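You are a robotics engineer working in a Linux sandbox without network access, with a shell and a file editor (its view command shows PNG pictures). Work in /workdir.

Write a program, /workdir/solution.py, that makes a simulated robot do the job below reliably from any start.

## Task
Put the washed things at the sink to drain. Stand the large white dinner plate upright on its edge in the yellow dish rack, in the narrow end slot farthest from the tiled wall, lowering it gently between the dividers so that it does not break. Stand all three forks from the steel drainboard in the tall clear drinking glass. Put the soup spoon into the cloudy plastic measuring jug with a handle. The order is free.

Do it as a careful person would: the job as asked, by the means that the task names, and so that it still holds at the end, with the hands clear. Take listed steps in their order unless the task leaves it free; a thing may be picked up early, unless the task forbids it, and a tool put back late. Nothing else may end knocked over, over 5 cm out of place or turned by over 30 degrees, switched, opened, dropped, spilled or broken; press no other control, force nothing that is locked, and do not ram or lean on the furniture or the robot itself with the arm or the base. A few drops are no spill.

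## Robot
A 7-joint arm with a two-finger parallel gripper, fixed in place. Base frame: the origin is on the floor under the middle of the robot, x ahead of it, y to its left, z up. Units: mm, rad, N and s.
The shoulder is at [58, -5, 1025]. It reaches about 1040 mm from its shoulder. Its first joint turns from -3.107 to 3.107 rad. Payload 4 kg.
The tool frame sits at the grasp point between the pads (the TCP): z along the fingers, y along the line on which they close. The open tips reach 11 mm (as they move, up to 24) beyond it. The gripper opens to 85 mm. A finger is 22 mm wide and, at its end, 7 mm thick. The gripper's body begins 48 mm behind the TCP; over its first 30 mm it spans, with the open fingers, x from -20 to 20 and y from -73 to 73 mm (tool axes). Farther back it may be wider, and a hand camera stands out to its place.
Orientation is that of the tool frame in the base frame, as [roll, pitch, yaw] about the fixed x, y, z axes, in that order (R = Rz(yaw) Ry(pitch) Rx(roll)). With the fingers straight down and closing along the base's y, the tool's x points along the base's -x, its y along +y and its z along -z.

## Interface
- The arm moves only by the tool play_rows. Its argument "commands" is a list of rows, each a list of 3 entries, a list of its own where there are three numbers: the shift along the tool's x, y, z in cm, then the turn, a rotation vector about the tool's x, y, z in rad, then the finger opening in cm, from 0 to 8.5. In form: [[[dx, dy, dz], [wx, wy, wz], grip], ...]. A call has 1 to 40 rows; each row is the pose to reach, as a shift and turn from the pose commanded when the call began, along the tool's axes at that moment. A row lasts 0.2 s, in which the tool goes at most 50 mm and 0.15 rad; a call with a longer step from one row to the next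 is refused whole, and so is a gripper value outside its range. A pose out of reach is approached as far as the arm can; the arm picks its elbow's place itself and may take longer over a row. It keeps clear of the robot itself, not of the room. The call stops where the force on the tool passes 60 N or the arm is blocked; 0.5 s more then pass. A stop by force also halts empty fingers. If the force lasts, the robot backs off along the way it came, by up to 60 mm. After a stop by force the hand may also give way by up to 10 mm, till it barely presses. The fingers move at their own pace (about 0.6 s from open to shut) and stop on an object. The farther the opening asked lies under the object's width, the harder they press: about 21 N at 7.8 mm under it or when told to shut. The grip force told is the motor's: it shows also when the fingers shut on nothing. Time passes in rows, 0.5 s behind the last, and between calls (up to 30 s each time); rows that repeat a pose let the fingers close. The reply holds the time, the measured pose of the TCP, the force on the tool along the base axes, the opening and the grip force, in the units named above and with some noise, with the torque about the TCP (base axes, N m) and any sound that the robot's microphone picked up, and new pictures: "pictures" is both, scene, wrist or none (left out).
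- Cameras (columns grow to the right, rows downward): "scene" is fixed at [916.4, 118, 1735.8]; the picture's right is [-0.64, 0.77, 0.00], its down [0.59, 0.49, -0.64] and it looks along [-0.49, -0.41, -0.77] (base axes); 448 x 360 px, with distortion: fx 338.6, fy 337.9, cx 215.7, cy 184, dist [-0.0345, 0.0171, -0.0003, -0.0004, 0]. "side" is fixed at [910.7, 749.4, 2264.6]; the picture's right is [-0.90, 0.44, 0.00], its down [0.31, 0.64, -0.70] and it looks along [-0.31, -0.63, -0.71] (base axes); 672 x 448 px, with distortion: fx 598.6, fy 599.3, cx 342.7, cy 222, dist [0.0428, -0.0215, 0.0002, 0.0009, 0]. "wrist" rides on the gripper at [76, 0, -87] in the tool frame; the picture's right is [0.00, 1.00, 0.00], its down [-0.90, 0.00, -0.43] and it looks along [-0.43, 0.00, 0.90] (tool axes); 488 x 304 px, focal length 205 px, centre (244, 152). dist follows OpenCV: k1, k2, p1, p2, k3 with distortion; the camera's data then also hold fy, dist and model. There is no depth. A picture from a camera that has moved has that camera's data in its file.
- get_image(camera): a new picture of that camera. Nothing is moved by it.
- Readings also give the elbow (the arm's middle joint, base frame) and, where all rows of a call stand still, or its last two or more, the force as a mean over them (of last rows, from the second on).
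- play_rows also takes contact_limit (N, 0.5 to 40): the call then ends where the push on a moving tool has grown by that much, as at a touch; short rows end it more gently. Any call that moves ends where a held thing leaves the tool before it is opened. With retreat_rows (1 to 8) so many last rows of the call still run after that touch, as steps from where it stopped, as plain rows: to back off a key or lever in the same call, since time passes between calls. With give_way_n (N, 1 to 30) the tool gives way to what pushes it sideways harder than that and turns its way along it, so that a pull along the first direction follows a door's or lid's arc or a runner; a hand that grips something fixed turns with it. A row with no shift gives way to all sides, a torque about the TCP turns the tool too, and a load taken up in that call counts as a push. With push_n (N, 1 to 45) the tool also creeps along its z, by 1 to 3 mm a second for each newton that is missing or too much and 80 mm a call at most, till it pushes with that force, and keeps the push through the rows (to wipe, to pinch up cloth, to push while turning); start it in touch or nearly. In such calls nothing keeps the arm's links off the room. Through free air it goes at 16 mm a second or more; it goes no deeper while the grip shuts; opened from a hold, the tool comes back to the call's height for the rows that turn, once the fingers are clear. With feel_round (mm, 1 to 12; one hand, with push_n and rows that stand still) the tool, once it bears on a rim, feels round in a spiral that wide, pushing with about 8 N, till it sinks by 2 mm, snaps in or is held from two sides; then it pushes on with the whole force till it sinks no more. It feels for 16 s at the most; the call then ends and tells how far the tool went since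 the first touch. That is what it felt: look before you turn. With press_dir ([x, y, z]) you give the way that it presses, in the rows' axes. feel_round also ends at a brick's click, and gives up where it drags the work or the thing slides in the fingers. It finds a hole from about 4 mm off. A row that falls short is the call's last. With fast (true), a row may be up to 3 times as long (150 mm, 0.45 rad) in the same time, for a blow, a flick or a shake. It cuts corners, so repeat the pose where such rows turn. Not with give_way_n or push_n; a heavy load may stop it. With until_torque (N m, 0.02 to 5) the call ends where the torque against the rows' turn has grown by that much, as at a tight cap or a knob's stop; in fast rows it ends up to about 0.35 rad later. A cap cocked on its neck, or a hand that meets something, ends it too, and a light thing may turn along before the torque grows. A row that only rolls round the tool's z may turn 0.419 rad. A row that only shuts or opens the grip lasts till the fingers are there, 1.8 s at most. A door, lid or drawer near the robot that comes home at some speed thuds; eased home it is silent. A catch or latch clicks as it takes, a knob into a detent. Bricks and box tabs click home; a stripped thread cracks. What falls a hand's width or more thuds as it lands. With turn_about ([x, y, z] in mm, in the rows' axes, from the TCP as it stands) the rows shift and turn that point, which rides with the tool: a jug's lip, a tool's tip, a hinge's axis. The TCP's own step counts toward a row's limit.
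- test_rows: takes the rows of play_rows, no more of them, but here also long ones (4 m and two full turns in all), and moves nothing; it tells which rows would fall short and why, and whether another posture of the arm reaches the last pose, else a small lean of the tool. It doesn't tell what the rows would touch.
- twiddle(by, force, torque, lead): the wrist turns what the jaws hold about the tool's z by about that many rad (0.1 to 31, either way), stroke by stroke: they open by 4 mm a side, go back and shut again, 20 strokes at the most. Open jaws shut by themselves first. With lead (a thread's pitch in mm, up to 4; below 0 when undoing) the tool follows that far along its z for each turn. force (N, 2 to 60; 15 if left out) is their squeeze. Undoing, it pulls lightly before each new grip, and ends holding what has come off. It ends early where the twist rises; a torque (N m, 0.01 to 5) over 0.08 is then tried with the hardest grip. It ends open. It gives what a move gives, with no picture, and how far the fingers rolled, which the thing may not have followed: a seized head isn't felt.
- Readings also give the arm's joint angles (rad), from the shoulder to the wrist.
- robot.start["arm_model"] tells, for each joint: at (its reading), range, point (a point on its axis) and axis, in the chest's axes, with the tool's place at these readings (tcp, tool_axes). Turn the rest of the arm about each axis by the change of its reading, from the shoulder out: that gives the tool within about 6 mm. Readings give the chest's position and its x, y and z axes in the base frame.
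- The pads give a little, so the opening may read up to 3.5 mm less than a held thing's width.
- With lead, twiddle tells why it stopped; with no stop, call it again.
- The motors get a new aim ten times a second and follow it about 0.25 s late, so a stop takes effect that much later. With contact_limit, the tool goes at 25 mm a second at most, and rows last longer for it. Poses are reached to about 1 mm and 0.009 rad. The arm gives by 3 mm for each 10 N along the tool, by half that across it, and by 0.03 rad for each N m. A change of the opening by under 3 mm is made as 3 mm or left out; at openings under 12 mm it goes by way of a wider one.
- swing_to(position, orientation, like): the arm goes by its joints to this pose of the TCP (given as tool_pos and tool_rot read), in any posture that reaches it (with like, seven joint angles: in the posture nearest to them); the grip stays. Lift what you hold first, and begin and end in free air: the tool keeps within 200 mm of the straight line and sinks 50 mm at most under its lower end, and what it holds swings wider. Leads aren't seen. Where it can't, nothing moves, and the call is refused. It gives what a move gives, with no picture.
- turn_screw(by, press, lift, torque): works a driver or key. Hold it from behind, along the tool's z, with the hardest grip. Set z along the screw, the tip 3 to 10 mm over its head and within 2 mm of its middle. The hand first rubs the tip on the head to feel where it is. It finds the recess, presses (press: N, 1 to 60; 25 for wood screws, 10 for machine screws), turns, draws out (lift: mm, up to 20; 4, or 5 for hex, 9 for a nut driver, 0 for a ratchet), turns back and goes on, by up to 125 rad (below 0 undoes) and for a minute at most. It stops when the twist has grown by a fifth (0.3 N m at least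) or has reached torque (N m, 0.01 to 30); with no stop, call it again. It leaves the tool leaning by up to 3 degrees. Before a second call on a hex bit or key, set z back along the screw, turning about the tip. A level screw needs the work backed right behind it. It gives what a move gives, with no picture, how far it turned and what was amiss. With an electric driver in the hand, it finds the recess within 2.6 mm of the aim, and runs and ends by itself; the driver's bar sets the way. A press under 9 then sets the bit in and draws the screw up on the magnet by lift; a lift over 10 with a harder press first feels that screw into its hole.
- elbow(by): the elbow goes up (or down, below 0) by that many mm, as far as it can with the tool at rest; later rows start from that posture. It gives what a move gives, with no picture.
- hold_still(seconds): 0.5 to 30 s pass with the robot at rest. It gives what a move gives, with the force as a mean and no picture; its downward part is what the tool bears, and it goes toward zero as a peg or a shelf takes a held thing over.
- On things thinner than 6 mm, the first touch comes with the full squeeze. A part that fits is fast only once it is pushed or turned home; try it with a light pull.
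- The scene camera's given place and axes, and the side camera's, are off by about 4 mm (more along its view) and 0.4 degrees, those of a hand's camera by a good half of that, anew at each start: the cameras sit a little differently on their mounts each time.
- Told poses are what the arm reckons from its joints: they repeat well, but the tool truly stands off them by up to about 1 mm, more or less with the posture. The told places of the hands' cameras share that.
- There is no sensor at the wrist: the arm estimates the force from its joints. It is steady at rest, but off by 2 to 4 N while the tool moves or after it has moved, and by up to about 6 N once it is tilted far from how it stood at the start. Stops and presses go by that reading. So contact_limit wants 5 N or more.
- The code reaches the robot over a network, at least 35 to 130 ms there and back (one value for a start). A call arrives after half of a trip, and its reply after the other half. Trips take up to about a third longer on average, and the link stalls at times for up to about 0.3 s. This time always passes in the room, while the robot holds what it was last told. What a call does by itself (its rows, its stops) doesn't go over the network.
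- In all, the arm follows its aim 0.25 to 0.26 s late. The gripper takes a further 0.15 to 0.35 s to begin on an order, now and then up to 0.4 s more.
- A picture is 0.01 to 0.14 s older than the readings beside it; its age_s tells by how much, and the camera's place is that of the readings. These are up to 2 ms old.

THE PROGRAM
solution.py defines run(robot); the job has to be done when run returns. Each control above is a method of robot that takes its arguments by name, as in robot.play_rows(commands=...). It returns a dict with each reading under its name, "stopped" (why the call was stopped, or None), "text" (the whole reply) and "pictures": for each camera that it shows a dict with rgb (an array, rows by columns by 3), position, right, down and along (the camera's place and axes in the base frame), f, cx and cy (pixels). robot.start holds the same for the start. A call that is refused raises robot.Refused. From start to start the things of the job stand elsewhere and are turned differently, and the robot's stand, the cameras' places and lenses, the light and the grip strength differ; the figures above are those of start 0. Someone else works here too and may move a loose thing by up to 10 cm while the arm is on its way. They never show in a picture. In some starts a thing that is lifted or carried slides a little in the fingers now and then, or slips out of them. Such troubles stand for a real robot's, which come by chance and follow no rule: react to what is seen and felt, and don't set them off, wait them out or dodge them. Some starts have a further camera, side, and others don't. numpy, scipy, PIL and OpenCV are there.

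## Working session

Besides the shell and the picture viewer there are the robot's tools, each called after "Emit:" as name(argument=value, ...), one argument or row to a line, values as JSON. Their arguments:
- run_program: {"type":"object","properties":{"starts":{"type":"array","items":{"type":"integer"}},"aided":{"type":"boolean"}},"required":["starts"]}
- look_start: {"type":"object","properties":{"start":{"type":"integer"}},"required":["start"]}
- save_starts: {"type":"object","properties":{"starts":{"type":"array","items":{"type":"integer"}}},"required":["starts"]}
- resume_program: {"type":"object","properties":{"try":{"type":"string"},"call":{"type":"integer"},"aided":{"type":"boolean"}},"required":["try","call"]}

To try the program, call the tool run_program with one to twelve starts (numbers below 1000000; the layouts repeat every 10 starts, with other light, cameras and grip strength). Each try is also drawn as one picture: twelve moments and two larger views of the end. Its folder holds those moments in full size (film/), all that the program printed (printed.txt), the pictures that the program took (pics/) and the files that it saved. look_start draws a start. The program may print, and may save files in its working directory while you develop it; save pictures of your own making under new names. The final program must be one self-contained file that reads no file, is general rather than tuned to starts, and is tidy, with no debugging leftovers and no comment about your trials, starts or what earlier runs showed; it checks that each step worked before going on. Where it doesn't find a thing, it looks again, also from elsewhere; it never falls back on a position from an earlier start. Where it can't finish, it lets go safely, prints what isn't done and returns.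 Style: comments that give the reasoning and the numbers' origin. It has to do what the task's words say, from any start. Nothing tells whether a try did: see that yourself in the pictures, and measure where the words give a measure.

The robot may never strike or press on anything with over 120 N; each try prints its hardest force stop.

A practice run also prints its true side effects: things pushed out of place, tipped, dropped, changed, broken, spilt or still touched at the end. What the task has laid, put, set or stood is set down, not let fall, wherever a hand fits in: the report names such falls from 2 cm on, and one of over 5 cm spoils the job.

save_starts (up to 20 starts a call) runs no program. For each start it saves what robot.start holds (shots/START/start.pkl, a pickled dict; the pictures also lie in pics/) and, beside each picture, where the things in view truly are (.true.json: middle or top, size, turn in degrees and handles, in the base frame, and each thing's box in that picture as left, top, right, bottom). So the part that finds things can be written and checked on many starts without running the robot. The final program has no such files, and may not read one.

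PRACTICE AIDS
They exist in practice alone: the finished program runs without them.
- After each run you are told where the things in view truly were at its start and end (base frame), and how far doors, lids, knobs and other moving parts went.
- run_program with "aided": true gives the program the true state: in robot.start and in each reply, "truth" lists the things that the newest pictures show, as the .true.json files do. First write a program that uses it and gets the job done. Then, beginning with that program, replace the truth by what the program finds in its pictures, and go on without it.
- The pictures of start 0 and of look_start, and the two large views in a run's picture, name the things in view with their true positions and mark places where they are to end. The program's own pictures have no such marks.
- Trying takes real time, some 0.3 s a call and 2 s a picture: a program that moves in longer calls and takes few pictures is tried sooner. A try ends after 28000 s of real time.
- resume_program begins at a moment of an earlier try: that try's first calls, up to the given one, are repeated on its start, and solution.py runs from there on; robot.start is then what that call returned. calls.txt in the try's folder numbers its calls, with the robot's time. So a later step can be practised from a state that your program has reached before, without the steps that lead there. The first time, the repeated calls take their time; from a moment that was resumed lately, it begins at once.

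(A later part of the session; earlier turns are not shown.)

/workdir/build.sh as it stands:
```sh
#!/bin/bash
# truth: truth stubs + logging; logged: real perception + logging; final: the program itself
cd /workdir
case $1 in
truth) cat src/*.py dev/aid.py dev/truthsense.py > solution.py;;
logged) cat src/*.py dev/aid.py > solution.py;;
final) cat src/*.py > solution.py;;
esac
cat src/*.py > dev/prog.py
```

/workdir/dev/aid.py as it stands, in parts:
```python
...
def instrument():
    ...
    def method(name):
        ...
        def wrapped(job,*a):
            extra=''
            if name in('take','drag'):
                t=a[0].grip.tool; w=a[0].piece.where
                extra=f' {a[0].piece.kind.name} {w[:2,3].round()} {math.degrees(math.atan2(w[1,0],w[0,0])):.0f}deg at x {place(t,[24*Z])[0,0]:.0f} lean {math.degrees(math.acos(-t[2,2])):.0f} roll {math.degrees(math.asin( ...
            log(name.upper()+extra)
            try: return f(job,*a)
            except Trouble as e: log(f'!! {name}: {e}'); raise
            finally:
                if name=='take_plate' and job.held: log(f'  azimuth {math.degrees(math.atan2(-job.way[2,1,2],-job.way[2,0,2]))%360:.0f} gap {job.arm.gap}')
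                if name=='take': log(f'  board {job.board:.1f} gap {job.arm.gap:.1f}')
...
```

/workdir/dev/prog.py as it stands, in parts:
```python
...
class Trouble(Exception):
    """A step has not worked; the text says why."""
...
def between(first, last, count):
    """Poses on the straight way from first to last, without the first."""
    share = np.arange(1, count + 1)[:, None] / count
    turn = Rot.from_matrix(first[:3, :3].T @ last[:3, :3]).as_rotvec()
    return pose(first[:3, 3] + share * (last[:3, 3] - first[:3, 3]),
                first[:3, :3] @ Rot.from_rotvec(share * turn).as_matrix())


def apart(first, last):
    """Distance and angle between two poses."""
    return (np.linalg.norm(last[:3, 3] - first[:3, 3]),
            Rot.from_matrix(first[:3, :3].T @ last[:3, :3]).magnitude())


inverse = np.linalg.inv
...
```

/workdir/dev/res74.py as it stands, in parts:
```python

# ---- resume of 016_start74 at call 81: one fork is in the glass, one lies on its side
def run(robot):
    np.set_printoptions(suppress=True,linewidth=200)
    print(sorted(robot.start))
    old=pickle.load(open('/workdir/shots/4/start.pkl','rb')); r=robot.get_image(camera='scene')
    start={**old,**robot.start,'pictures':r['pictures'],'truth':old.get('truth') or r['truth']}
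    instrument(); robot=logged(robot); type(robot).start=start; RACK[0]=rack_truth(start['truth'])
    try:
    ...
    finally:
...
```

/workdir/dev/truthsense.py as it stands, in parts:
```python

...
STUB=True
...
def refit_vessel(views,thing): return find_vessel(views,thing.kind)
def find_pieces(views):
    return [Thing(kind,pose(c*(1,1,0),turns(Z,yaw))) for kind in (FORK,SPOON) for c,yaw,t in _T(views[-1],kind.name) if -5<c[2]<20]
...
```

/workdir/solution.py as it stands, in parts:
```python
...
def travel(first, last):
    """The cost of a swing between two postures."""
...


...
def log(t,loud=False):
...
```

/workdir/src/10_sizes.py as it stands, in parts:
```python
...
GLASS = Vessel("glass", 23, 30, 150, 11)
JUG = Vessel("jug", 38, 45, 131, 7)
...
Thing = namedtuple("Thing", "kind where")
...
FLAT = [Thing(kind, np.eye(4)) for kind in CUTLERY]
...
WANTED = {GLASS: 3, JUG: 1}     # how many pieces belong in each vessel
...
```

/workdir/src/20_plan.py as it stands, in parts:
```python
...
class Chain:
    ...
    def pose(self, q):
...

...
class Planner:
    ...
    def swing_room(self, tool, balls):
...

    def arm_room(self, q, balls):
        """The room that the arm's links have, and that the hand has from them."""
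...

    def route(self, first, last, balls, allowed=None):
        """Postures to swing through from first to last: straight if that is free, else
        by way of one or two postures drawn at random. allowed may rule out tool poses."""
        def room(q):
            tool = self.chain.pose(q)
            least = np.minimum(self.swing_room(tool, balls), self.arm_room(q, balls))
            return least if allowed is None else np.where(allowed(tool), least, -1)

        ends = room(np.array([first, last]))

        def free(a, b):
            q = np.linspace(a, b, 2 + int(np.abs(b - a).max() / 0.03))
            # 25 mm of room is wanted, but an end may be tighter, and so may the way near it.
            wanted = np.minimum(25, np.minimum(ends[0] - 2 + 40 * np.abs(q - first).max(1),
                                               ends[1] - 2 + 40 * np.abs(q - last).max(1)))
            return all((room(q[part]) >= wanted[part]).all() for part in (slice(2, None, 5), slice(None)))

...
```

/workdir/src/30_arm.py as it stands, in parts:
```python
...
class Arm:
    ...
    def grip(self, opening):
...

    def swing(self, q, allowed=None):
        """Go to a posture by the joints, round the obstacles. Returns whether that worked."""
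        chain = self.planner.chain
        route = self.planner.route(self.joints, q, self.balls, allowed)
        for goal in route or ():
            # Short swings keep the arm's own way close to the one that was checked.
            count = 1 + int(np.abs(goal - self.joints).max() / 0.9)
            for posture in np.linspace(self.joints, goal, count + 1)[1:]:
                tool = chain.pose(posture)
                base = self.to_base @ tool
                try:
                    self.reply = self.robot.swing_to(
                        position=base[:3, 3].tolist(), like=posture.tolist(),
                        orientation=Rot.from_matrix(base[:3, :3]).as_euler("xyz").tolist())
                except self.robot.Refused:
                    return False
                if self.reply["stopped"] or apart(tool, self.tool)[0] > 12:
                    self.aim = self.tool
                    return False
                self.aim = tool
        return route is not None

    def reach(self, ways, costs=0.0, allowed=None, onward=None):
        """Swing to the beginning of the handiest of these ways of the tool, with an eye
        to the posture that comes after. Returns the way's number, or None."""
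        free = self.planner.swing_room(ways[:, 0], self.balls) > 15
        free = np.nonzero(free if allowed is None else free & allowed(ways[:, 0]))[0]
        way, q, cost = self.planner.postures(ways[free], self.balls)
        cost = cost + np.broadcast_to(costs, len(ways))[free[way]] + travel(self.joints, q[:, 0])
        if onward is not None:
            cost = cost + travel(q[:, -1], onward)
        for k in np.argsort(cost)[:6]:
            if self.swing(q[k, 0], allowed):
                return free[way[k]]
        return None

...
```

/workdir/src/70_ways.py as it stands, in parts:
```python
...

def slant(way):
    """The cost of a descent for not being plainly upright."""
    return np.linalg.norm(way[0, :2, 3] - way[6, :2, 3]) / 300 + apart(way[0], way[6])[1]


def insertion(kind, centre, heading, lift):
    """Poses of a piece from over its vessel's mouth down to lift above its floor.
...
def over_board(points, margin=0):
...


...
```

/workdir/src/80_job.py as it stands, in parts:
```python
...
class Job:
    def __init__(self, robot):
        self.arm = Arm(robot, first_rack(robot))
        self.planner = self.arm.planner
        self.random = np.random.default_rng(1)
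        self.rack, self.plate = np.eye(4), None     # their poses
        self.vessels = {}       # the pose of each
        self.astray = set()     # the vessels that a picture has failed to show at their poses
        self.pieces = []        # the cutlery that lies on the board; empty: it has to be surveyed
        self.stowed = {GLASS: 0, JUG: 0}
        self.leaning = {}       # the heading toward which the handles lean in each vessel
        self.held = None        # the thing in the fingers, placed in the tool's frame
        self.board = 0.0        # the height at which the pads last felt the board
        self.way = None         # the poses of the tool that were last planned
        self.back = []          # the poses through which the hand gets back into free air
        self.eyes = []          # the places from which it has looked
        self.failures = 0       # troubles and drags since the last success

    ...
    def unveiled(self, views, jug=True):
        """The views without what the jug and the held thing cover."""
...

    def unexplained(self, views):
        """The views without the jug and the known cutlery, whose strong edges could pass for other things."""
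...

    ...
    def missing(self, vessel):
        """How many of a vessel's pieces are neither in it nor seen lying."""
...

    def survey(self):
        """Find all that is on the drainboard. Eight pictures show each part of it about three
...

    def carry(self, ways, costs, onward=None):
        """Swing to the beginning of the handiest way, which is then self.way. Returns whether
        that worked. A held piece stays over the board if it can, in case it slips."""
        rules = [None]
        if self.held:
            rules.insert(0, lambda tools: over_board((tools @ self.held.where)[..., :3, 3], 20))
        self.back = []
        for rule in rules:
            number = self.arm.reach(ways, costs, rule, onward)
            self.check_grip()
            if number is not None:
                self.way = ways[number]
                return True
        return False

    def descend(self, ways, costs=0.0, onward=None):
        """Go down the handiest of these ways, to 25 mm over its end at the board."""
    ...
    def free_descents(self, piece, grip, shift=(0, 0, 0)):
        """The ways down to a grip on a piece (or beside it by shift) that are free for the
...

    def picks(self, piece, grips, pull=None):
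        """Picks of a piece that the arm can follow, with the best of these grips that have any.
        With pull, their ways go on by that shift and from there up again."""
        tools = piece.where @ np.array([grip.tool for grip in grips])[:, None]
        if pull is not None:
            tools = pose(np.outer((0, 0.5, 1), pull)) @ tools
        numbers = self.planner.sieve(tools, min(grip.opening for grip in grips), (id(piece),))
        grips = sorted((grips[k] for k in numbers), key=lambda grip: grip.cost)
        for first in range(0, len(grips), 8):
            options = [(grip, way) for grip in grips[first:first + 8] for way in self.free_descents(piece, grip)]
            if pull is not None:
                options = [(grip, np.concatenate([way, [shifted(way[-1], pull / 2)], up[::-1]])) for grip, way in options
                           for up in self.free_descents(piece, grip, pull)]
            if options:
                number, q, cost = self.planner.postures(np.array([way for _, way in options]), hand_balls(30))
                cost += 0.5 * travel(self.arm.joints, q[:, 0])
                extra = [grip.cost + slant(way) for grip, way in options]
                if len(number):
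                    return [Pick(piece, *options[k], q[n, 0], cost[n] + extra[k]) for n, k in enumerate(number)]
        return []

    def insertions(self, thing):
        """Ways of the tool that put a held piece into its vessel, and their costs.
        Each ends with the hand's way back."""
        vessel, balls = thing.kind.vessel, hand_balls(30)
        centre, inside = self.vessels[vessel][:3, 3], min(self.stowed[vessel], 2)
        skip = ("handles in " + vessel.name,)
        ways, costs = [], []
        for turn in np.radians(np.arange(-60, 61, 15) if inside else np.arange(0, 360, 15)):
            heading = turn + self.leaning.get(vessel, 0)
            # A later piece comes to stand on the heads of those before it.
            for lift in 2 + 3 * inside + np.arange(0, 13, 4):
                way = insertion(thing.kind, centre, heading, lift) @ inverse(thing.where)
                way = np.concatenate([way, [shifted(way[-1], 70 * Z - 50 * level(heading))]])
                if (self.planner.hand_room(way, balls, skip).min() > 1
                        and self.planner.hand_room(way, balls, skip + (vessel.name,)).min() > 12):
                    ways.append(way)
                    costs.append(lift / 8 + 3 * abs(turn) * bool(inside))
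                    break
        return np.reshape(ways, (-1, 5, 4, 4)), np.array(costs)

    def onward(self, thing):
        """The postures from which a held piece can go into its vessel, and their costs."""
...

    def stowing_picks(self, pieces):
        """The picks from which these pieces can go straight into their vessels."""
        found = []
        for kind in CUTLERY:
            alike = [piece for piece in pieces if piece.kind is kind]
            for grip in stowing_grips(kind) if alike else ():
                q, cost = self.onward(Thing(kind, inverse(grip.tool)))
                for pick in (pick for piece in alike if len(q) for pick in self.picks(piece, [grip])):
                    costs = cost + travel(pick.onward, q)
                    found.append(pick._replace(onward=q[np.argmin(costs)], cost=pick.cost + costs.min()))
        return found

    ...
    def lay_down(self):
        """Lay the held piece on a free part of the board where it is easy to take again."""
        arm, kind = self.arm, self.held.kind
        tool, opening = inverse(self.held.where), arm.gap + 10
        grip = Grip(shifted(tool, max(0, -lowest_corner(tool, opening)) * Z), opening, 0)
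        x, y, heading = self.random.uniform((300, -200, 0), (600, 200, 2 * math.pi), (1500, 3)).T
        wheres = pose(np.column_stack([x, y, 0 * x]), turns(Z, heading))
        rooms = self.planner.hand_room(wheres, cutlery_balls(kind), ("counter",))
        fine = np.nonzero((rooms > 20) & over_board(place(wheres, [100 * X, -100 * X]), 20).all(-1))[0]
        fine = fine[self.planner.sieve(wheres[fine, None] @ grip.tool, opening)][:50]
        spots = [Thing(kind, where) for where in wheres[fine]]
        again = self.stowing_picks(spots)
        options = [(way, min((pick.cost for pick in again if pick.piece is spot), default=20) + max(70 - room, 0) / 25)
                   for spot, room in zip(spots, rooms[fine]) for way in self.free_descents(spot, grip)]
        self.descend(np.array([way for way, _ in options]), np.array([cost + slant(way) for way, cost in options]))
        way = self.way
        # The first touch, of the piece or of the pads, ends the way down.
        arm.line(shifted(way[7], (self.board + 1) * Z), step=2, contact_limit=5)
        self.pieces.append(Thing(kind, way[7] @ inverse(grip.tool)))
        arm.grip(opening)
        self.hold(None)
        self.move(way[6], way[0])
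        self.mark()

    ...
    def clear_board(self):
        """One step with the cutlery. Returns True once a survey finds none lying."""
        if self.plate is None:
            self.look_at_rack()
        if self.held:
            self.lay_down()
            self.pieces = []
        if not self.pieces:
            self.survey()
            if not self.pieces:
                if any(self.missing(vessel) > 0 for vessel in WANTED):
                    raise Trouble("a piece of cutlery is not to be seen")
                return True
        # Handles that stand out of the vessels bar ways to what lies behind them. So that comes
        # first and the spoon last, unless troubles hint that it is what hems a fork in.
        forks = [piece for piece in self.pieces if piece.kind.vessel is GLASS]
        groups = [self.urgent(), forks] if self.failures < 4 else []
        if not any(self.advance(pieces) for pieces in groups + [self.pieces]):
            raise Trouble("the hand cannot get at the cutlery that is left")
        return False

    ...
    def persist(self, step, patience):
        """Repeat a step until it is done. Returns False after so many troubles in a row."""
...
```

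```bash
cd /workdir && sed -i 's/^def find_pieces(views):/def find_pieces(views,rests):\n    if rests is not FLAT: return []/' dev/truthsense.py && cat > t2.py <<'E'
from dev.sub import sub
sub('80_job.py','''            self.pieces = []
            self.pieces = find_pieces(self.unexplained(views), FLAT)
''','''            self.pieces = find_pieces(self.unveiled(views), FLAT)
''')
sub('20_plan.py','''        def room(q):
            tool = self.chain.pose(q)
            least = np.minimum(self.swing_room(tool, balls), self.arm_room(q, balls))
            return least if allowed is None else np.where(allowed(tool), least, -1)

        ends = room(np.array([first, last]))

        def free(a, b):
            q = np.linspace(a, b, 2 + int(np.abs(b - a).max() / 0.03))
            # 25 mm of room is wanted, but an end may be tighter, and so may the way near it.
            wanted = np.minimum(25, np.minimum(ends[0] - 2 + 40 * np.abs(q - first).max(1),
                                               ends[1] - 2 + 40 * np.abs(q - last).max(1)))
''','''        def room(q):
            tool = self.chain.pose(q)
            least = np.minimum(self.swing_room(tool, balls), self.arm_room(q, balls))
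            return np.where(allowed(tool) | (np.abs(q - first).max(1) < 0.2), least, -np.inf)

        ends = room(np.array([first, last]))

        def free(a, b):
            q = np.linspace(a, b, 2 + int(np.abs(b - a).max() / 0.03))
            # 25 mm of room is wanted, but an end may be tighter, and so may the way near it.
            wanted = np.minimum(25, np.minimum(ends[0] - 2 + 40 * np.abs(q - first).max(1),
                                               ends[1] - 2 + 40 * np.abs(q - last).max(1)))
''')
sub('20_plan.py','''    def route(self, first, last, balls, allowed=None):
        """Postures to swing through from first to last: straight if that is free, else
        by way of one or two postures drawn at random. allowed may rule out tool poses."""
''','''    def route(self, first, last, balls, allowed):
        """Postures to swing through from first to last: straight if that is free, else by way of
        one or two postures drawn at random. allowed tells where the tool may be once under way."""
''')
sub('30_arm.py','''    def swing(self, q, allowed=None):''','''    def swing(self, q, allowed):''')
sub('30_arm.py','''    def reach(self, ways, costs=0.0, allowed=None, onward=None):''','''    def reach(self, ways, costs, allowed, onward):''')
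sub('30_arm.py','''        free = self.planner.swing_room(ways[:, 0], self.balls) > 15
        free = np.nonzero(free if allowed is None else free & allowed(ways[:, 0]))[0]
''','''        free = np.nonzero((self.planner.swing_room(ways[:, 0], self.balls) > 15) & allowed(ways[:, 0]))[0]
''')
sub('80_job.py','''    def carry(self, ways, costs, onward=None):
        """Swing to the beginning of the handiest way, which is then self.way. Returns whether
        that worked. A held piece stays over the board if it can, in case it slips."""
        rules = [None]
        if self.held:
            rules.insert(0, lambda tools: over_board((tools @ self.held.where)[..., :3, 3], 20))
        self.back = []
        for rule in rules:
            number = self.arm.reach(ways, costs, rule, onward)
''','''    def hazard(self, thing, tools):
        """How badly a piece held like this would come down if it slipped out at these poses of the
        tool: 0 well within the bare board, 1 by its edge or on the wrong vessel, 2 off the board."""
        if thing is None:
            return np.zeros(len(tools))
        middles = (tools @ thing.where)[:, :3, 3]
        wrong = self.vessels[GLASS if thing.kind.vessel is JUG else JUG]
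        bare = over_board(middles, 60) & (np.linalg.norm(middles[:, :2] - wrong[:2, 3], axis=1) > 70)
        return np.where(over_board(middles, 15), 1 - bare, 2)

    def carry(self, ways, costs, onward=None):
        """Swing to the beginning of the handiest way, which is then self.way, at the least
        hazard to what is held. Returns whether that worked."""
        self.back = []
        for hazard in range(3 if self.held else 1):
            number = self.arm.reach(ways, costs, lambda tools: self.hazard(self.held, tools) <= hazard, onward)
''')
sub('80_job.py','''                extra = [grip.cost + slant(way) for grip, way in options]
''','''                extra = [grip.cost + self.descent_cost(piece, grip, way) for grip, way in options]
''')
sub('80_job.py','''    def picks(self, piece, grips, pull=None):
''','''    def descent_cost(self, piece, grip, way):
        """The cost of a way down to a piece for not being plainly upright, and for the hazard of a lift along it."""
        slant = np.linalg.norm(way[0, :2, 3] - way[6, :2, 3]) / 300 + apart(way[0], way[6])[1]
        return slant + bool(grip.opening) * (self.hazard(Thing(piece.kind, inverse(grip.tool)), way) ** 2).mean()

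    def picks(self, piece, grips, pull=None):
''')
sub('80_job.py','''        options = [(way, min((pick.cost for pick in again if pick.piece is spot), default=20) + max(70 - room, 0) / 25)
                   for spot, room in zip(spots, rooms[fine]) for way in self.free_descents(spot, grip)]
        self.descend(np.array([way for way, _ in options]), np.array([cost + slant(way) for way, cost in options]))
''','''        ways, costs = [], []
        for spot, room in zip(spots, rooms[fine]):
            ease = min((pick.cost for pick in again if pick.piece is spot), default=20) + max(70 - room, 0) / 25
            for way in self.free_descents(spot, grip):
                ways.append(way)
                costs.append(ease + self.descent_cost(spot, grip, way))
        self.descend(np.array(ways), np.array(costs))
''')
sub('70_ways.py','''def slant(way):
    """The cost of a descent for not being plainly upright."""
    return np.linalg.norm(way[0, :2, 3] - way[6, :2, 3]) / 300 + apart(way[0], way[6])[1]


''','')
E
python3 t2.py && sed -i 's/slant {slant(a\[0\].way):.1f}/slant {job.descent_cost(a[0].piece,a[0].grip,a[0].way):.1f}/' dev/aid.py && grep -n "slant\|\.swing(\|\.reach(\|\.route(" dev/*.py src/*.py | grep -v "^dev/prog" | cut -c1-140; cat dev/allfake.sh; cat dev/mc.py; cat dev/fake.py
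```

```text
dev/aid.py:91:                extra=f' {a[0].piece.kind.name} {w[:2,3].round()} {math.degrees(math.atan2(w[1,0],w[0,0])):.0f}deg at x {place
dev/e5.py:11:            print(arm.reach([pose((x,y,90),down)])); arm.line(pose((x,y,45),down)); state(arm)
dev/e5.py:25:            if not arm.swing(q[k,0]): print('no swing'); continue
dev/e5.py:34:            k=arm.reach(items@G); print('az',None if k is None else 15*k); state(arm); arm.look(); tell(arm,'fork',near=120)
dev/e5.py:36:            arm.swing(back); arm.line(shifted(at,8*Z)); arm.line(at,step=2); arm.grip(30); arm.load=arm.load[:0]; arm.line(shif
dev/e6.py:7:    arm.reach(pose((-20,-100,200),down)[None,None])
dev/x.py:17:        try: s.swing(p,R,q)
src/30_arm.py:74:        route = self.planner.route(self.joints, q, self.balls, allowed)
src/30_arm.py:102:            if self.swing(q[k, 0], allowed):
src/70_ways.py:83:    they slant from its side, or begin with the hand leaning toward it."""
src/80_job.py:168:            number = self.arm.reach(ways, costs, lambda tools: self.hazard(self.held, tools) <= hazard, onward)
src/80_job.py:246:        slant = np.linalg.norm(way[0, :2, 3] - way[6, :2, 3]) / 300 + apart(way[0], way[6])[1]
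src/80_job.py:247:        return slant + bool(grip.opening) * (self.hazard(Thing(piece.kind, inverse(grip.tool)), way) ** 2).mean()
export OMP_NUM_THREADS=1 OPENBLAS_NUM_THREADS=1
for s in "$@"; do echo $s; done | xargs -P2 -I{} sh -c 'python /workdir/dev/fake.py {} > /tmp/fake{}.txt 2>&1'
for s in "$@"; do echo "== $s: $(grep -hE '\] (TAKE |DRAG|LAY|SURVEY)|azimuth' /tmp/f$s/log.txt | sed -E 's/^\[[^]]*\] //; s/ cost.*//; s/ gap.*//; s/TAKE //; s/ +/ /g' | tr '\n' ';' | cut -c1-600)"; grep -v RAKED /tmp/fake$s.txt | sort | uniq -c | cut -c1-200|tail -8; done
"""random layouts on the kinematic stand-in; uses /tmp/mc/solution.py"""
import sys,os,io,contextlib,signal
sys.path.insert(0,'/tmp/mc'); import solution as S
sys.path.insert(0,'/workdir/dev'); from fake import *
from solution import *
def layout(seed):
    os.chdir('/workdir'); r=np.random.default_rng(seed); f=Fake(int(r.integers(10))); rack=rack_truth(f.T); used=[]; text=[]; sh=place(inverse(rack),[(58,0,0)])[0]
    for name in ('glass','jug','fork','spoon'):
        for t in [t for t in f.T if name in t['name'] and 'centre' in t]:
            while True:
                lo,hi={'glass':((280,-215),(420,60)),'jug':((285,-20),(570,260))}.get(name,((330,-225),(640,200)))
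                c=np.append(r.uniform(lo,hi),0); yaw=r.uniform(-math.pi,math.pi); d=level(yaw)
                pts={'glass':[(c,32)],'jug':[(c+27*d,46),(c-45*d,20)]}.get(name) or [(c+s*d,14) for s in np.linspace(-86,86,9)]
                if np.hypot(*(c-sh)[:2])<820 and all(235<p[0]-a and p[0]+a<680 and -245<p[1]-a and p[1]+a<310 and all(np.linalg.norm(p-o)>a+b+(24 if b>15 or a>15 else 15) for o,b in used) for p,a in pts): break
            used+=pts; z=t['centre'][2]; t['centre']=place(rack,[c])[0].tolist(); t['centre'][2]=z; t['yaw']=math.degrees(yaw)-135
            text.append(f'{name} {c[:2].round()} {math.degrees(yaw):.0f}')
    return f,'; '.join(text)
if __name__=='__main__':
  def alarm(*a): raise TimeoutError
  signal.signal(signal.SIGALRM,alarm); keep=dict(vars(S)); km=dict(vars(Job))
  for seed in range(int(sys.argv[1]),int(sys.argv[2])):
    pid=os.fork()
    if pid: os.waitpid(pid,0); continue
    f,text=layout(seed); os.makedirs(f'/tmp/mc/{seed}',exist_ok=True); os.chdir(f'/tmp/mc/{seed}'); out=io.StringIO(); signal.alarm(500)
    with contextlib.redirect_stdout(out): S.run(f)
    os.remove('shots.pkl'); L=open('log.txt').read(); o=out.getvalue()
    print(seed,'OK' if 'All done' in o else 'FAIL','rakes',L.count('] DRAG'),'lay',L.count('LAY_DOWN'),'troubles',o.count('Trouble'),o.splitlines()[-1].split()[-1],'' if 'All done' in o else text+' '+str({l[:70] for l in o.splitlines() if 'RAKED' not in l}),flush=True)
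    os._exit(0)
"""A kinematic stand-in for the robot, to catch plain errors offline."""
import sys,pickle,copy,numpy as np,math
sys.path.insert(0,'/workdir')
import solution as S
from layouts import truth
from scipy.spatial.transform import Rotation as Rot
class Fake:
    class Refused(Exception): pass
    def __init__(s,n):
        s.start=pickle.load(open(f'/workdir/shots/{n}/start.pkl','rb')); s.T=copy.deepcopy(truth(n)); s.start['truth']=s.T
        s.chain=S.Chain(s.start,np.eye(4)); s.q=np.array(s.start['joint angles']); s.tool=S.pose(s.start['tool_pos'],Rot.from_euler('xyz',s.start['tool_rot']).as_matrix())
        s.gap=85; s.t=0; s.held=None; s.F=0
    def reply(s,stop=None):
        if s.held:
            t,rel=s.held; w=s.tool@rel; t['centre']=w[:3,3].tolist(); t['yaw']=math.degrees(math.atan2(w[1,0],w[0,0]))
        return {'time':s.t,'tool_pos':s.tool[:3,3].tolist(),'tool_rot':Rot.from_matrix(s.tool[:3,:3]).as_euler('xyz').tolist(),'joint angles':s.q.tolist(),'finger_gap':s.gap,'contact_force':[0,0,s.F],'stopped':stop,'text':'','grip_force':0}
    def play_rows(s,commands,**o):
        first=s.tool; stop=None
        for d,w,g in commands:
            s.tool=first@S.pose(np.array(d)*10,Rot.from_rotvec(w).as_matrix()); s.t+=.2
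            low=S.place(s.tool,[(a*11,b*(s.gap/2+7),S.finger_tip(s.gap)) for a in(1,-1) for b in (1,-1)])[:,2].min()
            if s.gap==0 and len(commands)>15 and low<862 and o.get('contact_limit')==5: stop='touch'; break
            if low<850 and 'contact_limit' in o: stop='touch'; break
        q,sp=s.chain.solve(s.tool,s.q[2],np.sign(s.q[5])); assert sp>0,(q,sp); s.q=q
        if g==0 and not s.held and (s.tool[2,3]>1010 or s.gap==0):
            s.gap=0
            d=s.tool[:3,3]-first[:3,3]
            if 'push_n' in o:
                t=min((t for t in s.T if 'fork' in t['name'] or 'spoon' in t['name']),key=lambda t:s.dist(t,first)); t['centre']=(t['centre']+d*(1,1,0)).tolist(); print('RAKED',d.round())
        elif g==0 and not s.held:
            t=min((t for t in s.T if any(k in t['name'] for k in('fork','spoon','plate'))),key=lambda t:s.dist(t,s.tool) if 'plate' not in t['name'] else abs(np.linalg.norm(t['centre']-s.tool[:3,3])-114)*3+30)
            rel=S.inverse(s.tool)@S.pose(t['centre'],S.turns(S.Z,math.radians(t['yaw']))); s.held=(t,rel)
            s.gap=5 if 'plate' in t['name'] else 2*S.profile(S.FORK,S.inverse(rel)[0,3])[0]
        elif g>0:
            if s.held and s.held[0]['centre'][2]<875: s.held[0]['centre'][2]=857
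            s.held=None; s.gap=g*10
        s.F=5 if s.held and 'plate' in s.held[0]['name'] and s.tool[2,3]<1095 else 0
        return s.reply(stop)
    def dist(s,t,tool):
        d=90*S.level(math.radians(t['yaw'])); return S.rod(t['centre']-d,t['centre']+d,0)(S.place(tool,[22*S.Z]))[0]
    def hold_still(s,seconds): return s.reply()
    def swing_to(s,position,orientation,like):
        s.t+=np.abs(s.q-like).max()/.33; s.q=np.array(like); s.tool=S.pose(position,Rot.from_euler('xyz',orientation).as_matrix()); return s.reply()
    def get_image(s,camera):
        p=dict(s.start['pictures']['wrist']); c=s.tool@S.CAMERA; p.update(position=c[:3,3],right=c[:3,0],down=c[:3,1],along=c[:3,2])
        return {'pictures':{camera:p},'truth':copy.deepcopy(s.T)}
if __name__=='__main__':
    import os; os.chdir('/workdir'); f=Fake(int(sys.argv[1])); os.makedirs(f'/tmp/f{sys.argv[1]}',exist_ok=True); os.chdir(f'/tmp/f{sys.argv[1]}'); S.run(f); os.remove('shots.pkl')
```

```bash
cd /workdir && cat > t2.py <<'E'
from dev.sub import sub
sub('20_plan.py','''            return np.where(allowed(tool) | (np.abs(q - first).max(1) < 0.2), least, -np.inf)
''','''            at_end = np.minimum(np.abs(q - first).max(1), np.abs(q - last).max(1)) < 0.2
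            return np.where(at_end | allowed(tool), least, -np.inf)
''')
sub('20_plan.py','''allowed tells where the tool may be once under way."""''','''allowed tells where the tool may be in between."""''')
sub('30_arm.py','''        free = np.nonzero((self.planner.swing_room(ways[:, 0], self.balls) > 15) & allowed(ways[:, 0]))[0]
''','''        free = np.nonzero(self.planner.swing_room(ways[:, 0], self.balls) > 15)[0]
''')
sub('80_job.py','''        self.back = []
        for hazard in range(3 if self.held else 1):
''','''        self.back, costs = [], costs + self.hazard(self.held, ways[:, 0]) ** 3
        for hazard in range(3 if self.held else 1):
''')
sub('80_job.py','''(self.hazard(Thing(piece.kind, inverse(grip.tool)), way) ** 2).mean()''','''(self.hazard(Thing(piece.kind, inverse(grip.tool)), way) ** 3).mean()''')
sub('80_job.py','''        if not self.pieces:
            self.survey()
            if not self.pieces:
                if any(self.missing(vessel) > 0 for vessel in WANTED):
                    raise Trouble("a piece of cutlery is not to be seen")
                return True
''','''        if not self.pieces:
            self.survey()
            if not self.pieces:
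                if any(self.missing(vessel) > 0 for vessel in WANTED):
                    self.failures += 3      # a whole survey has already looked from many sides
                    raise Trouble("a piece of cutlery is not to be seen")
                return True
''')
E
python3 t2.py && ./build.sh truth && time bash dev/allfake.sh 0 1 2 3 4 5 6 7 8 9
```

```text
== 0: SURVEY;fork [ 470. -130.] -177deg at x -3 lean 0 roll 0 slant 0.0;LAY_DOWN;fork [480. -18.] 113deg at x -54 lean 42 roll 0 slant 0.0;fork [552. 32.] -85deg at x -3 lean 0 roll 0 slant 0.3;LAY_DOWN;fork [505. -3.] 96deg at x -54 lean 42 roll 0 slant 0.0;fork [608. -65.] -87deg at x -3 lean 8 roll 8 slant 0.3;LAY_DOWN;fork [ 512. -133.] 6deg at x -54 lean 42 roll 0 slant 0.3;spoon [ 474. -192.] 0deg at x -55 lean 35 roll 0 slant 1.0;SURVEY; azimuth 227;
      1 All done.
      1 [296 t348] END pictures 73 cpu 59
== 1: SURVEY;fork [371. 18.] -39deg at x -3 lean 0 roll 0 slant 0.0;LAY_DOWN;fork [461. -35.] -39deg at x -54 lean 42 roll 0 slant 0.4;fork [511. 117.] -83deg at x -5 lean 18 roll 0 slant 0.0;LAY_DOWN;fork [414. 23.] -30deg at x -55 lean 35 roll 0 slant 0.7;fork [609. -54.] 101deg at x 11 lean 9 roll 0 slant 0.3;LAY_DOWN;fork [438. 66.] 9deg at x -54 lean 42 roll 0 slant 0.0;spoon [ 431. -158.] 15deg at x 12 lean 0 roll 0 slant 0.0;LAY_DOWN;spoon [ 526. -140.] -52deg at x -54 lean 42 roll 0 slant 0.3;SURVEY; azimuth 227;
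      1 All done.
      1 [310 t357] END pictures 77 cpu 66
== 2: SURVEY;fork [420. 161.] 56deg at x -54 lean 42 roll 0 slant 0.0;fork [ 467. -100.] 176deg at x -3 lean 0 roll 0 slant 0.0;LAY_DOWN;fork [451. 28.] 6deg at x -54 lean 42 roll 0 slant 0.0;fork [612. -96.] 87deg at x -3 lean 8 roll -8 slant 0.3;LAY_DOWN;fork [426. 25.] -17deg at x -54 lean 42 roll 0 slant 0.4;spoon [ 475. -192.] 0deg at x -3 lean 0 roll 0 slant 1.0;LAY_DOWN;spoon [476. 105.] 32deg at x -55 lean 35 roll 0 slant 0.0;SURVEY; azimuth 227;
      1 All done.
      1 [280 t319] END pictures 73 cpu 51
== 3: SURVEY;fork [593. 71.] 58deg at x -54 lean 42 roll 0 slant 0.0;fork [ 386. -129.] 1deg at x -3 lean 0 roll 0 slant 0.0;LAY_DOWN;fork [444. 121.] 120deg at x -55 lean 35 roll 0 slant 0.0;fork [477. -62.] 0deg at x -3 lean 0 roll 0 slant 0.0;LAY_DOWN;fork [443. 139.] 0deg at x -54 lean 42 roll 0 slant 0.0;spoon [ 480. -216.] 8deg at x -3 lean 0 roll 0 slant 1.0;LAY_DOWN;spoon [524. 76.] -12deg at x -54 lean 42 roll 0 slant 0.0;SURVEY; azimuth 227;
      1 All done.
      1 [274 t303] END pictures 73 cpu 48
== 4: SURVEY;fork [584. 68.] 30deg at x -54 lean 42 roll 0 slant 0.0;fork [ 569. -158.] 12deg at x -54 lean 42 roll 0 slant 0.5;fork [421. 23.] -103deg at x -3 lean 0 roll 0 slant 0.0;LAY_DOWN;fork [ 567. -107.] -62deg at x -55 lean 35 roll 0 slant 0.6;spoon [ 353. -223.] 176deg at x -55 lean 35 roll 0 slant 1.0;SURVEY; azimuth 227;
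      1 All done.
      1 [243 t277] END pictures 65 cpu 34
== 5: SURVEY;fork [477. 2.] 0deg at x -56 lean 28 roll 0 slant 0.0;fork [477. -63.] 0deg at x -3 lean 0 roll 0 slant 0.3;LAY_DOWN;fork [548. -21.] 45deg at x -54 lean 42 roll 0 slant 0.0;fork [ 634. -139.] -71deg at x -79 lean 9 roll 0 slant 0.4;LAY_DOWN;fork [516. -28.] -31deg at x -54 lean 42 roll 0 slant 0.4;spoon [ 474. -193.] 0deg at x -54 lean 42 roll 0 slant 4.9;SURVEY; azimuth 227;
      1 All done.
      1 [264 t292] END pictures 69 cpu 46
== 6: SURVEY;fork [554. 12.] -1deg at x -54 lean 42 roll 0 slant 0.0;fork [477. -62.] 0deg at x -54 lean 42 roll 0 slant 0.0;fork [ 477. -127.] 0deg at x -3 lean 0 roll 0 slant 0.0;LAY_DOWN;fork [425. -17.] -9deg at x -55 lean 35 roll 0 slant 0.0;spoon [ 474. -193.] 0deg at x -3 lean 0 roll 0 slant 1.0;LAY_DOWN;spoon [455. -57.] -12deg at x -54 lean 42 roll 0 slant 0.0;SURVEY; azimuth 227;
      1 All done.
      1 [255 t279] END pictures 69 cpu 46
== 7: SURVEY;fork [536. 83.] 69deg at x -54 lean 42 roll 0 slant 0.0;fork [338. 16.] -149deg at x -3 lean 0 roll 0 slant 0.0;LAY_DOWN;fork [429. 43.] 3deg at x -55 lean 35 roll 0 slant 0.0;fork [ 477. -129.] 0deg at x -4 lean 9 roll 0 slant 0.1;LAY_DOWN;fork [521. -44.] -45deg at x -55 lean 35 roll 0 slant 0.3;spoon [ 474. -193.] 0deg at x -3 lean 0 roll 0 slant 1.0;LAY_DOWN;spoon [ 535. -106.] -39deg at x -54 lean 42 roll 0 slant 0.4;SURVEY; azimuth 227;
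      1 All done.
      1 [287 t331] END pictures 73 cpu 52
== 8: SURVEY;fork [342. -22.] 178deg at x -56 lean 28 roll 0 slant 0.0;fork [431. -81.] -171deg at x -3 lean 0 roll 0 slant 0.0;LAY_DOWN;fork [425. -33.] 130deg at x -55 lean 35 roll 0 slant 0.0;fork [584. 146.] -142deg at x -5 lean 18 roll 0 slant 0.2;LAY_DOWN;fork [398. -12.] 136deg at x -55 lean 35 roll 0 slant 0.0;spoon [ 474. -193.] 0deg at x 12 lean 0 roll 0 slant 1.0;LAY_DOWN;spoon [515. -36.] 11deg at x -54 lean 42 roll 0 slant 0.0;SURVEY; azimuth 227;
      1 All done.
      1 [286 t320] END pictures 73 cpu 59
== 9: SURVEY;fork [ 511. -129.] 9deg at x -56 lean 28 roll 0 slant 0.0;fork [375. 131.] 144deg at x -3 lean 0 roll 0 slant 0.3;LAY_DOWN;fork [441. 111.] 3deg at x -54 lean 42 roll 0 slant 0.0;fork [618. 182.] 100deg at x -1 lean 23 roll -15 slant 0.3;LAY_DOWN;fork [551. 182.] 99deg at x -55 lean 35 roll 0 slant 0.3;spoon [ 474. -193.] 0deg at x -3 lean 0 roll 0 slant 1.0;LAY_DOWN;spoon [ 534. -161.] 14deg at x -54 lean 42 roll 0 slant 0.0;SURVEY; azimuth 227;
      1 All done.
      1 [284 t318] END pictures 73 cpu 45
real	4m37.873s
user	8m33.968s
sys	0m10.444s
```

```bash
cd /workdir && cat > t2.py <<'E'
from dev.sub import sub
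sub('80_job.py','''        """The picks from which these pieces can go straight into their vessels."""
''','''        """The picks from which these pieces can go straight into their vessels, without leaving the board."""
''')
sub('80_job.py','''                q, cost = self.onward(Thing(kind, inverse(grip.tool)))
                for pick in (pick for piece in alike if len(q) for pick in self.picks(piece, [grip])):
                    costs = cost + travel(pick.onward, q)
                    found.append(pick._replace(onward=q[np.argmin(costs)], cost=pick.cost + costs.min()))
''','''                held = Thing(kind, inverse(grip.tool))
                q, cost = self.onward(held)
                for pick in (pick for piece in alike if len(q) for pick in self.picks(piece, [grip])):
                    if self.hazard(held, pick.way).max() < 2:
                        costs = cost + travel(pick.onward, q)
                        found.append(pick._replace(onward=q[np.argmin(costs)], cost=pick.cost + costs.min()))
''')
E
python3 t2.py && ./build.sh logged && cat dev/res74.py >> solution.py && cat >> solution.py <<'E'
def resumed(job):
    job.persist(job.clear_board,12); log(str({v.name:n for v,n in job.stowed.items()}),True)
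E
```

```text
(no output)
```

Emit:
resume_program(
  try="016_start74",
  call=81,
  aided=true,
)

```text
start 74: the program ran to its end; ended at 919 s after 289 calls; force stops 0; side effects: none; picture: runs/019_start74/film.png
truly, at the start (base frame, mm): dinner plate middle [594.0, -212.0, 945.0], turned -135.0 degrees; dish rack's front slot top [580.0, -45.0, 861.0], turned -135.0 degrees; fork middle [325.0, -616.0, 857.0], turned -105.0 degrees; tall glass middle [418.0, -330.0, 925.0], turned -173.0 degrees; fork middle [409.0, -469.0, 857.0], turned 122.0 degrees; fork middle [176.0, -446.0, 857.0], turned -123.0 degrees; soup spoon middle [283.0, -247.0, 857.0], turned 41.0 degrees; measuring jug middle [616.0, -529.0, 915.0], turned -145.0 degrees
truly, at the end (base frame, mm): dinner plate middle [594.0, -212.0, 945.0], turned -135.0 degrees; dish rack's front slot top [580.0, -45.0, 861.0], turned -135.0 degrees; fork middle [414.0, -346.0, 956.0], turned 73.0 degrees; tall glass middle [418.0, -331.0, 925.0], turned -174.0 degrees; fork middle [416.0, -338.0, 955.0], turned 73.0 degrees; fork middle [421.0, -322.0, 957.0], turned 73.0 degrees; soup spoon middle [601.0, -556.0, 938.0], turned 118.0 degrees; measuring jug middle [616.0, -529.0, 915.0], turned -144.0 degrees; dish rack middle [691.0, -155.0, 900.0], turned -135.0 degrees
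truly, parts that move: mixer tap lever turns from 0 (shut) to 48 (open) degrees: 0 at the start, 0 to 0 on the way, 0 at the end; spray gun lever turns from 0 (shut) to 11 (open) degrees: -0 at the start, -0 to -0 on the way, -0 at the end; dishwasher hood turns from 0 (shut) to 56 (open) degrees: -0 at the start, -0 to -0 on the way, -0 at the end; hood casing slides from 0 (shut) to 420 (open) mm: -0 at the start, -0 to -0 on the way, -0 at the end
['arm_model', 'chest axes', 'chest position', 'contact_force', 'elbow', 'finger_gap', 'ft_torque', 'grip_force', 'joint angles', "joints allow a turn about the tool's z of", 'mean force', 'pictures', 'stopped', 'text', 'time', 'tool_pos', 'tool_rot', 'truth']
Trouble: the fork has slipped out of the fingers.
[288 t919] {'glass': 3, 'jug': 1}
[288 t919] END pictures 80
```

```bash
cd /workdir && cut -c1-150 runs/019_start74/log.txt | grep -vE "locate|TRUE (glass|jug|plate|rack)" | head -120
```

```text
[5 t202]      TRUE fork [326. -63. 104.] yaw -151 tilt 78 z [  7. 202.]
[5 t202]      TRUE fork [421.  23.   7.] yaw -103 tilt 0 z [ 0. 15.]
[5 t202]      TRUE fork [ 473. -180.    7.] yaw 6 tilt 131 z [-10.  24.]
[5 t202]      TRUE spoon [ 351. -223.    7.] yaw 176 tilt 2 z [-1. 16.]
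[10 t213]   look_at_rack rack 0.43 err [-3.2  0.6] shift [-0.7 -9. ] mount [0.8 0.6 1.7]
[10 t213]   look_at_rack  0.81 plate [110. -37.  96.] err [-0.4  0.1  1. ] tilt 2
[10 t213] SURVEY
[35 t269]   piece 0.64 fork [423.  21.   7.] err [-1.2  0.2  0.4] 0.1deg
[35 t269]   piece 0.75 spoon [ 353. -224.    7.] err [-0.4  0.8  0.4] -0.2deg
[35 t269]   piece 0.57 fork [ 478. -183.    7.] err [ 2.6  0.3 -0.3] -0.8deg
[37 t288] TAKE fork [423.  21.] -103deg at x -3 lean 0 roll 0 slant 0.0 cost 0.4
[43 t304]   check_place  0.67 fork [423.  21.   7.] err [-0.9 -0.1  0.4] 0.5deg
[47 t309]   check_place  0.64 fork [423.  21.   7.] err [-1.   0.4  0.4] 0.3deg
[49 t315]   board 1.0 gap 11.2
[49 t315] LAY_DOWN
[58 t346] TAKE fork [453. -11.] 105deg at x -54 lean 42 roll 0 slant 0.0 cost 3.1
[63 t359]      TRUE fork [451. -10.   7.] yaw 105 tilt 0 z [ 0. 15.]
[65 t366]   check_place  0.68 fork [453. -11.   7.] err [-1.3  1.2  0.4] 0.7deg
[69 t372]   check_place  0.66 fork [453. -11.   7.] err [-1.4  1.2  0.4] 0.6deg
[71 t376] <genexpr>/advance/take STOP stopped in row 6: the held thing left the tool; th F [-0.6, 0.8, -0.6] z 80.7 gap 0.0
[71 t376] !! take: the fork has slipped out of the fingers
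[71 t376]   board 1.0 gap 0.0
[72 t381] SURVEY
[75 t386]      TRUE fork [451. -13.   7.] yaw 105 tilt 0 z [ 0. 15.]
[102 t442]   piece 0.85 spoon [ 353. -225.    7.] err [-0.3 -0.4  0.4] -0.3deg
[102 t442]   piece 0.69 fork [454. -14.   7.] err [-0.5  1.3  0.4] -0.1deg
[102 t442]   piece 0.61 fork [ 477. -184.    7.] err [ 1.4 -0.8 -0.3] -0.3deg
[105 t464] TAKE fork [454. -14.] 105deg at x -54 lean 42 roll 0 slant 0.0 cost 3.3
[111 t480]   check_place  0.68 fork [454. -15.   7.] err [-0.5  0.3  0.4] 0.3deg
[115 t486]   check_place  0.67 fork [454. -15.   7.] err [-0.5  0.3  0.4] 0.2deg
[117 t492]   board 1.0 gap 15.6
[117 t492] STOW
[118 t492]   check_seat  0.63 fork [454. -15. 184.] err [-0.6  0.8  2.1] tilt 0 slid 2 gap 15.6
[131 t516]   check_seat  0.61 fork [317. -69. 326.] err [-2.6 -0.3 -0.3] tilt 89 slid 5 gap 15.1
[133 t520]   check_seat  0.56 fork [318. -70. 260.] err [-1.2  0.8  0.5] tilt 87 slid 1 gap 15.1
[135 t526]   stow  0.52 glass [318. -70.  75.] err [-0.6  0.4  0. ] tilt 0
[139 t537] DRAG fork [ 477. -190.] 5deg at x -40 lean 135 roll 43 slant 0.0[-23.  33.] cost 18.3
[144 t578]   check_place  0.67 fork [ 475. -183.    8.] err [-0.7  0.3  1.2] -0.1deg
[146 t584] <genexpr>/advance/drag STOP stopped in row 18: the force on the tool changed b F [0.2, -0.3, 2.5] z 32.0 gap 0.0
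[148 t592] SURVEY
[151 t596]      TRUE fork [ 449. -142.    7.] yaw 14 tilt 177 z [-6. 20.]
[151 t596] !! ASTRAY ['glass']
[178 t657]   piece 0.81 spoon [ 354. -224.    7.] err [0.1 0.6 0.4] -0.3deg
[178 t657]   piece 0.58 upturned fork [ 452. -144.    7.] err [0.4 1.4 0.4] 0.7deg
[180 t669] TAKE upturned fork [ 452. -144.] 14deg at x -3 lean 0 roll 0 slant 0.0 cost 0.3
[186 t685]   check_place  0.57 upturned fork [ 452. -144.    7.] err [0.2 1.  0.4] 0.8deg
[190 t691]   check_place  0.59 upturned fork [ 452. -144.    7.] err [0.4 1.  0.4] 0.7deg
[192 t696]   board 0.8 gap 10.9
[192 t696] LAY_DOWN
[199 t722] TAKE upturned fork [469.  78.] 13deg at x -54 lean 42 roll 0 slant 0.0 cost 3.1
[203 t729]      TRUE fork [462.  79.   7.] yaw 13 tilt 177 z [-6. 20.]
[205 t737]   check_place  0.63 upturned fork [464.  77.   7.] err [-2.   0.9  0.4] 0.5deg
[209 t742]   check_place  0.62 upturned fork [464.  78.   7.] err [-1.7  1.2  0.4] 0.5deg
[211 t748]   board 1.0 gap 16.3
[211 t748] STOW
[212 t748]   check_seat  0.58 upturned fork [465.  77. 181.] err [-0.5  0.9 -0.6] tilt 177 slid 5 gap 16.3
[217 t761] <genexpr>/advance/stow/enter REFUSED it found no way there; nothing moved [-0.78 -0.04  0.11  1.57  1.08  0.02 -2.03] [-1.43  0.06 -0.12  1
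[218 t761] <genexpr>/advance/stow/enter REFUSED it found no way there; nothing moved [-0.78 -0.04  0.11  1.57  1.08  0.02 -2.03] [-0.73  0.07  0.03  1
[224 t776]   check_seat  0.58 upturned fork [318. -69. 323.] err [0.8 0.7 1.1] tilt 89 slid 4 gap 16.3
[226 t780]   check_seat  0.57 upturned fork [317. -70. 261.] err [0.8 0.8 0.7] tilt 91 slid 1 gap 16.3
[228 t785]   stow  0.53 glass [318. -70.  75.] err [-0.6  0.9  0. ] tilt 0
[232 t797] TAKE spoon [ 354. -224.] 175deg at x -55 lean 35 roll 0 slant 1.0 cost 3.4
[237 t805]      TRUE fork [308. -72. 107.] yaw -152 tilt 91 z [  8. 205.]
[239 t812]   check_place  0.79 spoon [ 354. -225.    7.] err [0.3 0.2 0.4] -0.3deg
[243 t818]   check_place  0.79 spoon [ 354. -225.    7.] err [ 0.7 -0.3  0.4] -0.3deg
[245 t824]   board 0.4 gap 16.0
[245 t824] STOW
[246 t824]   check_seat  0.63 spoon [ 353. -226.  183.] err [-0.1  0.8  1.9] tilt 2 slid 1 gap 16.0
[253 t840]   check_seat  0.66 spoon [349. 216. 324.] err [-1.2 -0.5  1.6] tilt 89 slid 12 gap 15.6
[255 t842]   check_seat  0.68 spoon [347. 213. 321.] err [-1.5 -0.2  1.2] tilt 85 slid 1 gap 15.6
[257 t846]   check_seat  0.65 spoon [348. 214. 238.] err [-0.5  0.6  1.5] tilt 83 slid 0 gap 15.6
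[259 t851]   stow  0.46 jug [319. 212.  65.] err [-1.6  2.   0. ] tilt 0
[263 t862] SURVEY
[266 t867]      TRUE spoon [346. 221.  88.] yaw -107 tilt 63 z [ -2. 178.]
[275 t882] !! ASTRAY ['jug']
[288 t919] {'glass': 3, 'jug': 1}
[288 t919] END pictures 80
```

View /workdir/runs/019_start74/film.png

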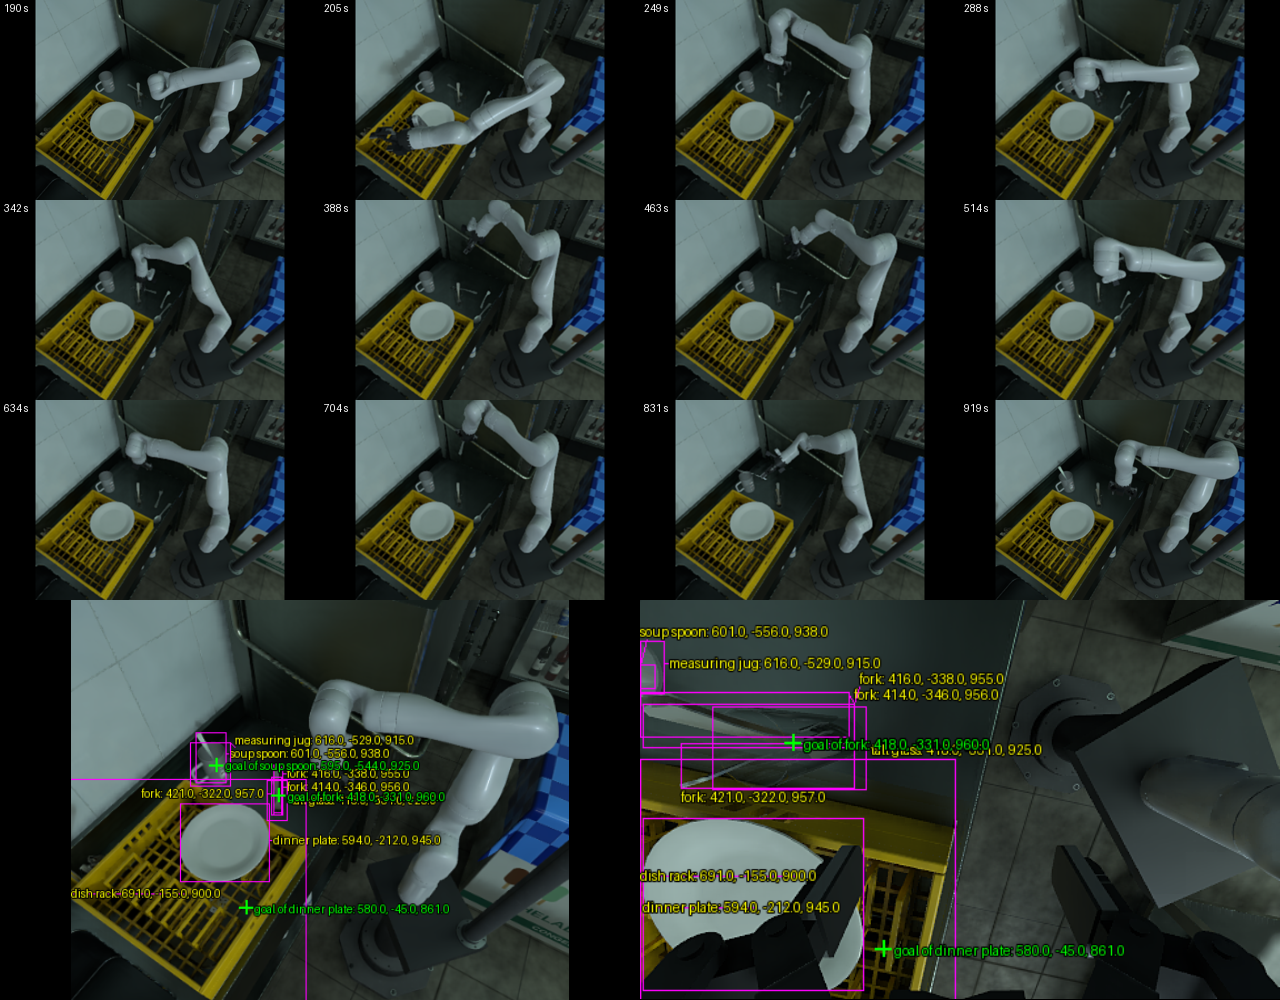

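```bash
cd /workdir && cp -r src old/src_ctx7a && cat > t2.py <<'E'
import glob
for f in sorted(glob.glob('/workdir/src/*.py')):
    s=open(f).read().strip('\n')
    open(f,'w').write(s+('\n' if '80_' in f else '\n\n\n'))
E
python3 t2.py; ./build.sh final; wc solution.py; awk 'length>120{print FILENAME": "FNR": "length}' src/*.py; python3 -m pyflakes solution.py 2>&1 | head; python3 -m pycodestyle --max-line-length=120 solution.py 2>&1 | head
python3 - <<'E'
import ast,re
s=open('/workdir/solution.py').read(); t=ast.parse(s)
names=[n.name for n in ast.walk(t) if isinstance(n,(ast.FunctionDef,ast.ClassDef))]+[x.id for n in t.body if isinstance(n,ast.Assign) for tg in n.targets for x in ast.walk(tg) if isinstance(x,ast.Name)]
print('used once:',[n for n in names if len(re.findall(r'\b'+n+r'\b',s))<2])
print('no doc:',[n.name for n in ast.walk(t) if isinstance(n,(ast.FunctionDef,ast.ClassDef)) and not ast.get_docstring(n)])
E
grep -niE "\b(trial|start [0-9]|earlier run|debug|practice|tried)\b" solution.py
```

```text
 1810 11535 90185 solution.py
src/70_ways.py: 127: 122
src/80_job.py: 258: 121
src/80_job.py: 318: 123
src/80_job.py: 442: 121
python3.13: No module named pyflakes
python3.13: No module named pycodestyle
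used once: []
no doc: ['unit', 'shifted', 'box', 'rod', 'blur', 'circle', 'cutlery_outline', 'grid', 'over_board', 'Job', 'run', '__init__', 'pose', 'distance', 'distance', 'distance', '__init__', 'hand_room', 'swing_room', '__init__', 'tool', 'joints', 'gap', 'force', 'balls', 'grip', 'view', 'look', '__init__', 'eye', 'pixels', 'shape', 'score', 'score', '__init__', 'hold', 'free_hand', 'work', 'room', 'free']
929:    headings. Each find is then tried as a whole piece."""
1474:        """The cheapest pick. After troubles chance has a say, so that not the same is tried over and over."""
```

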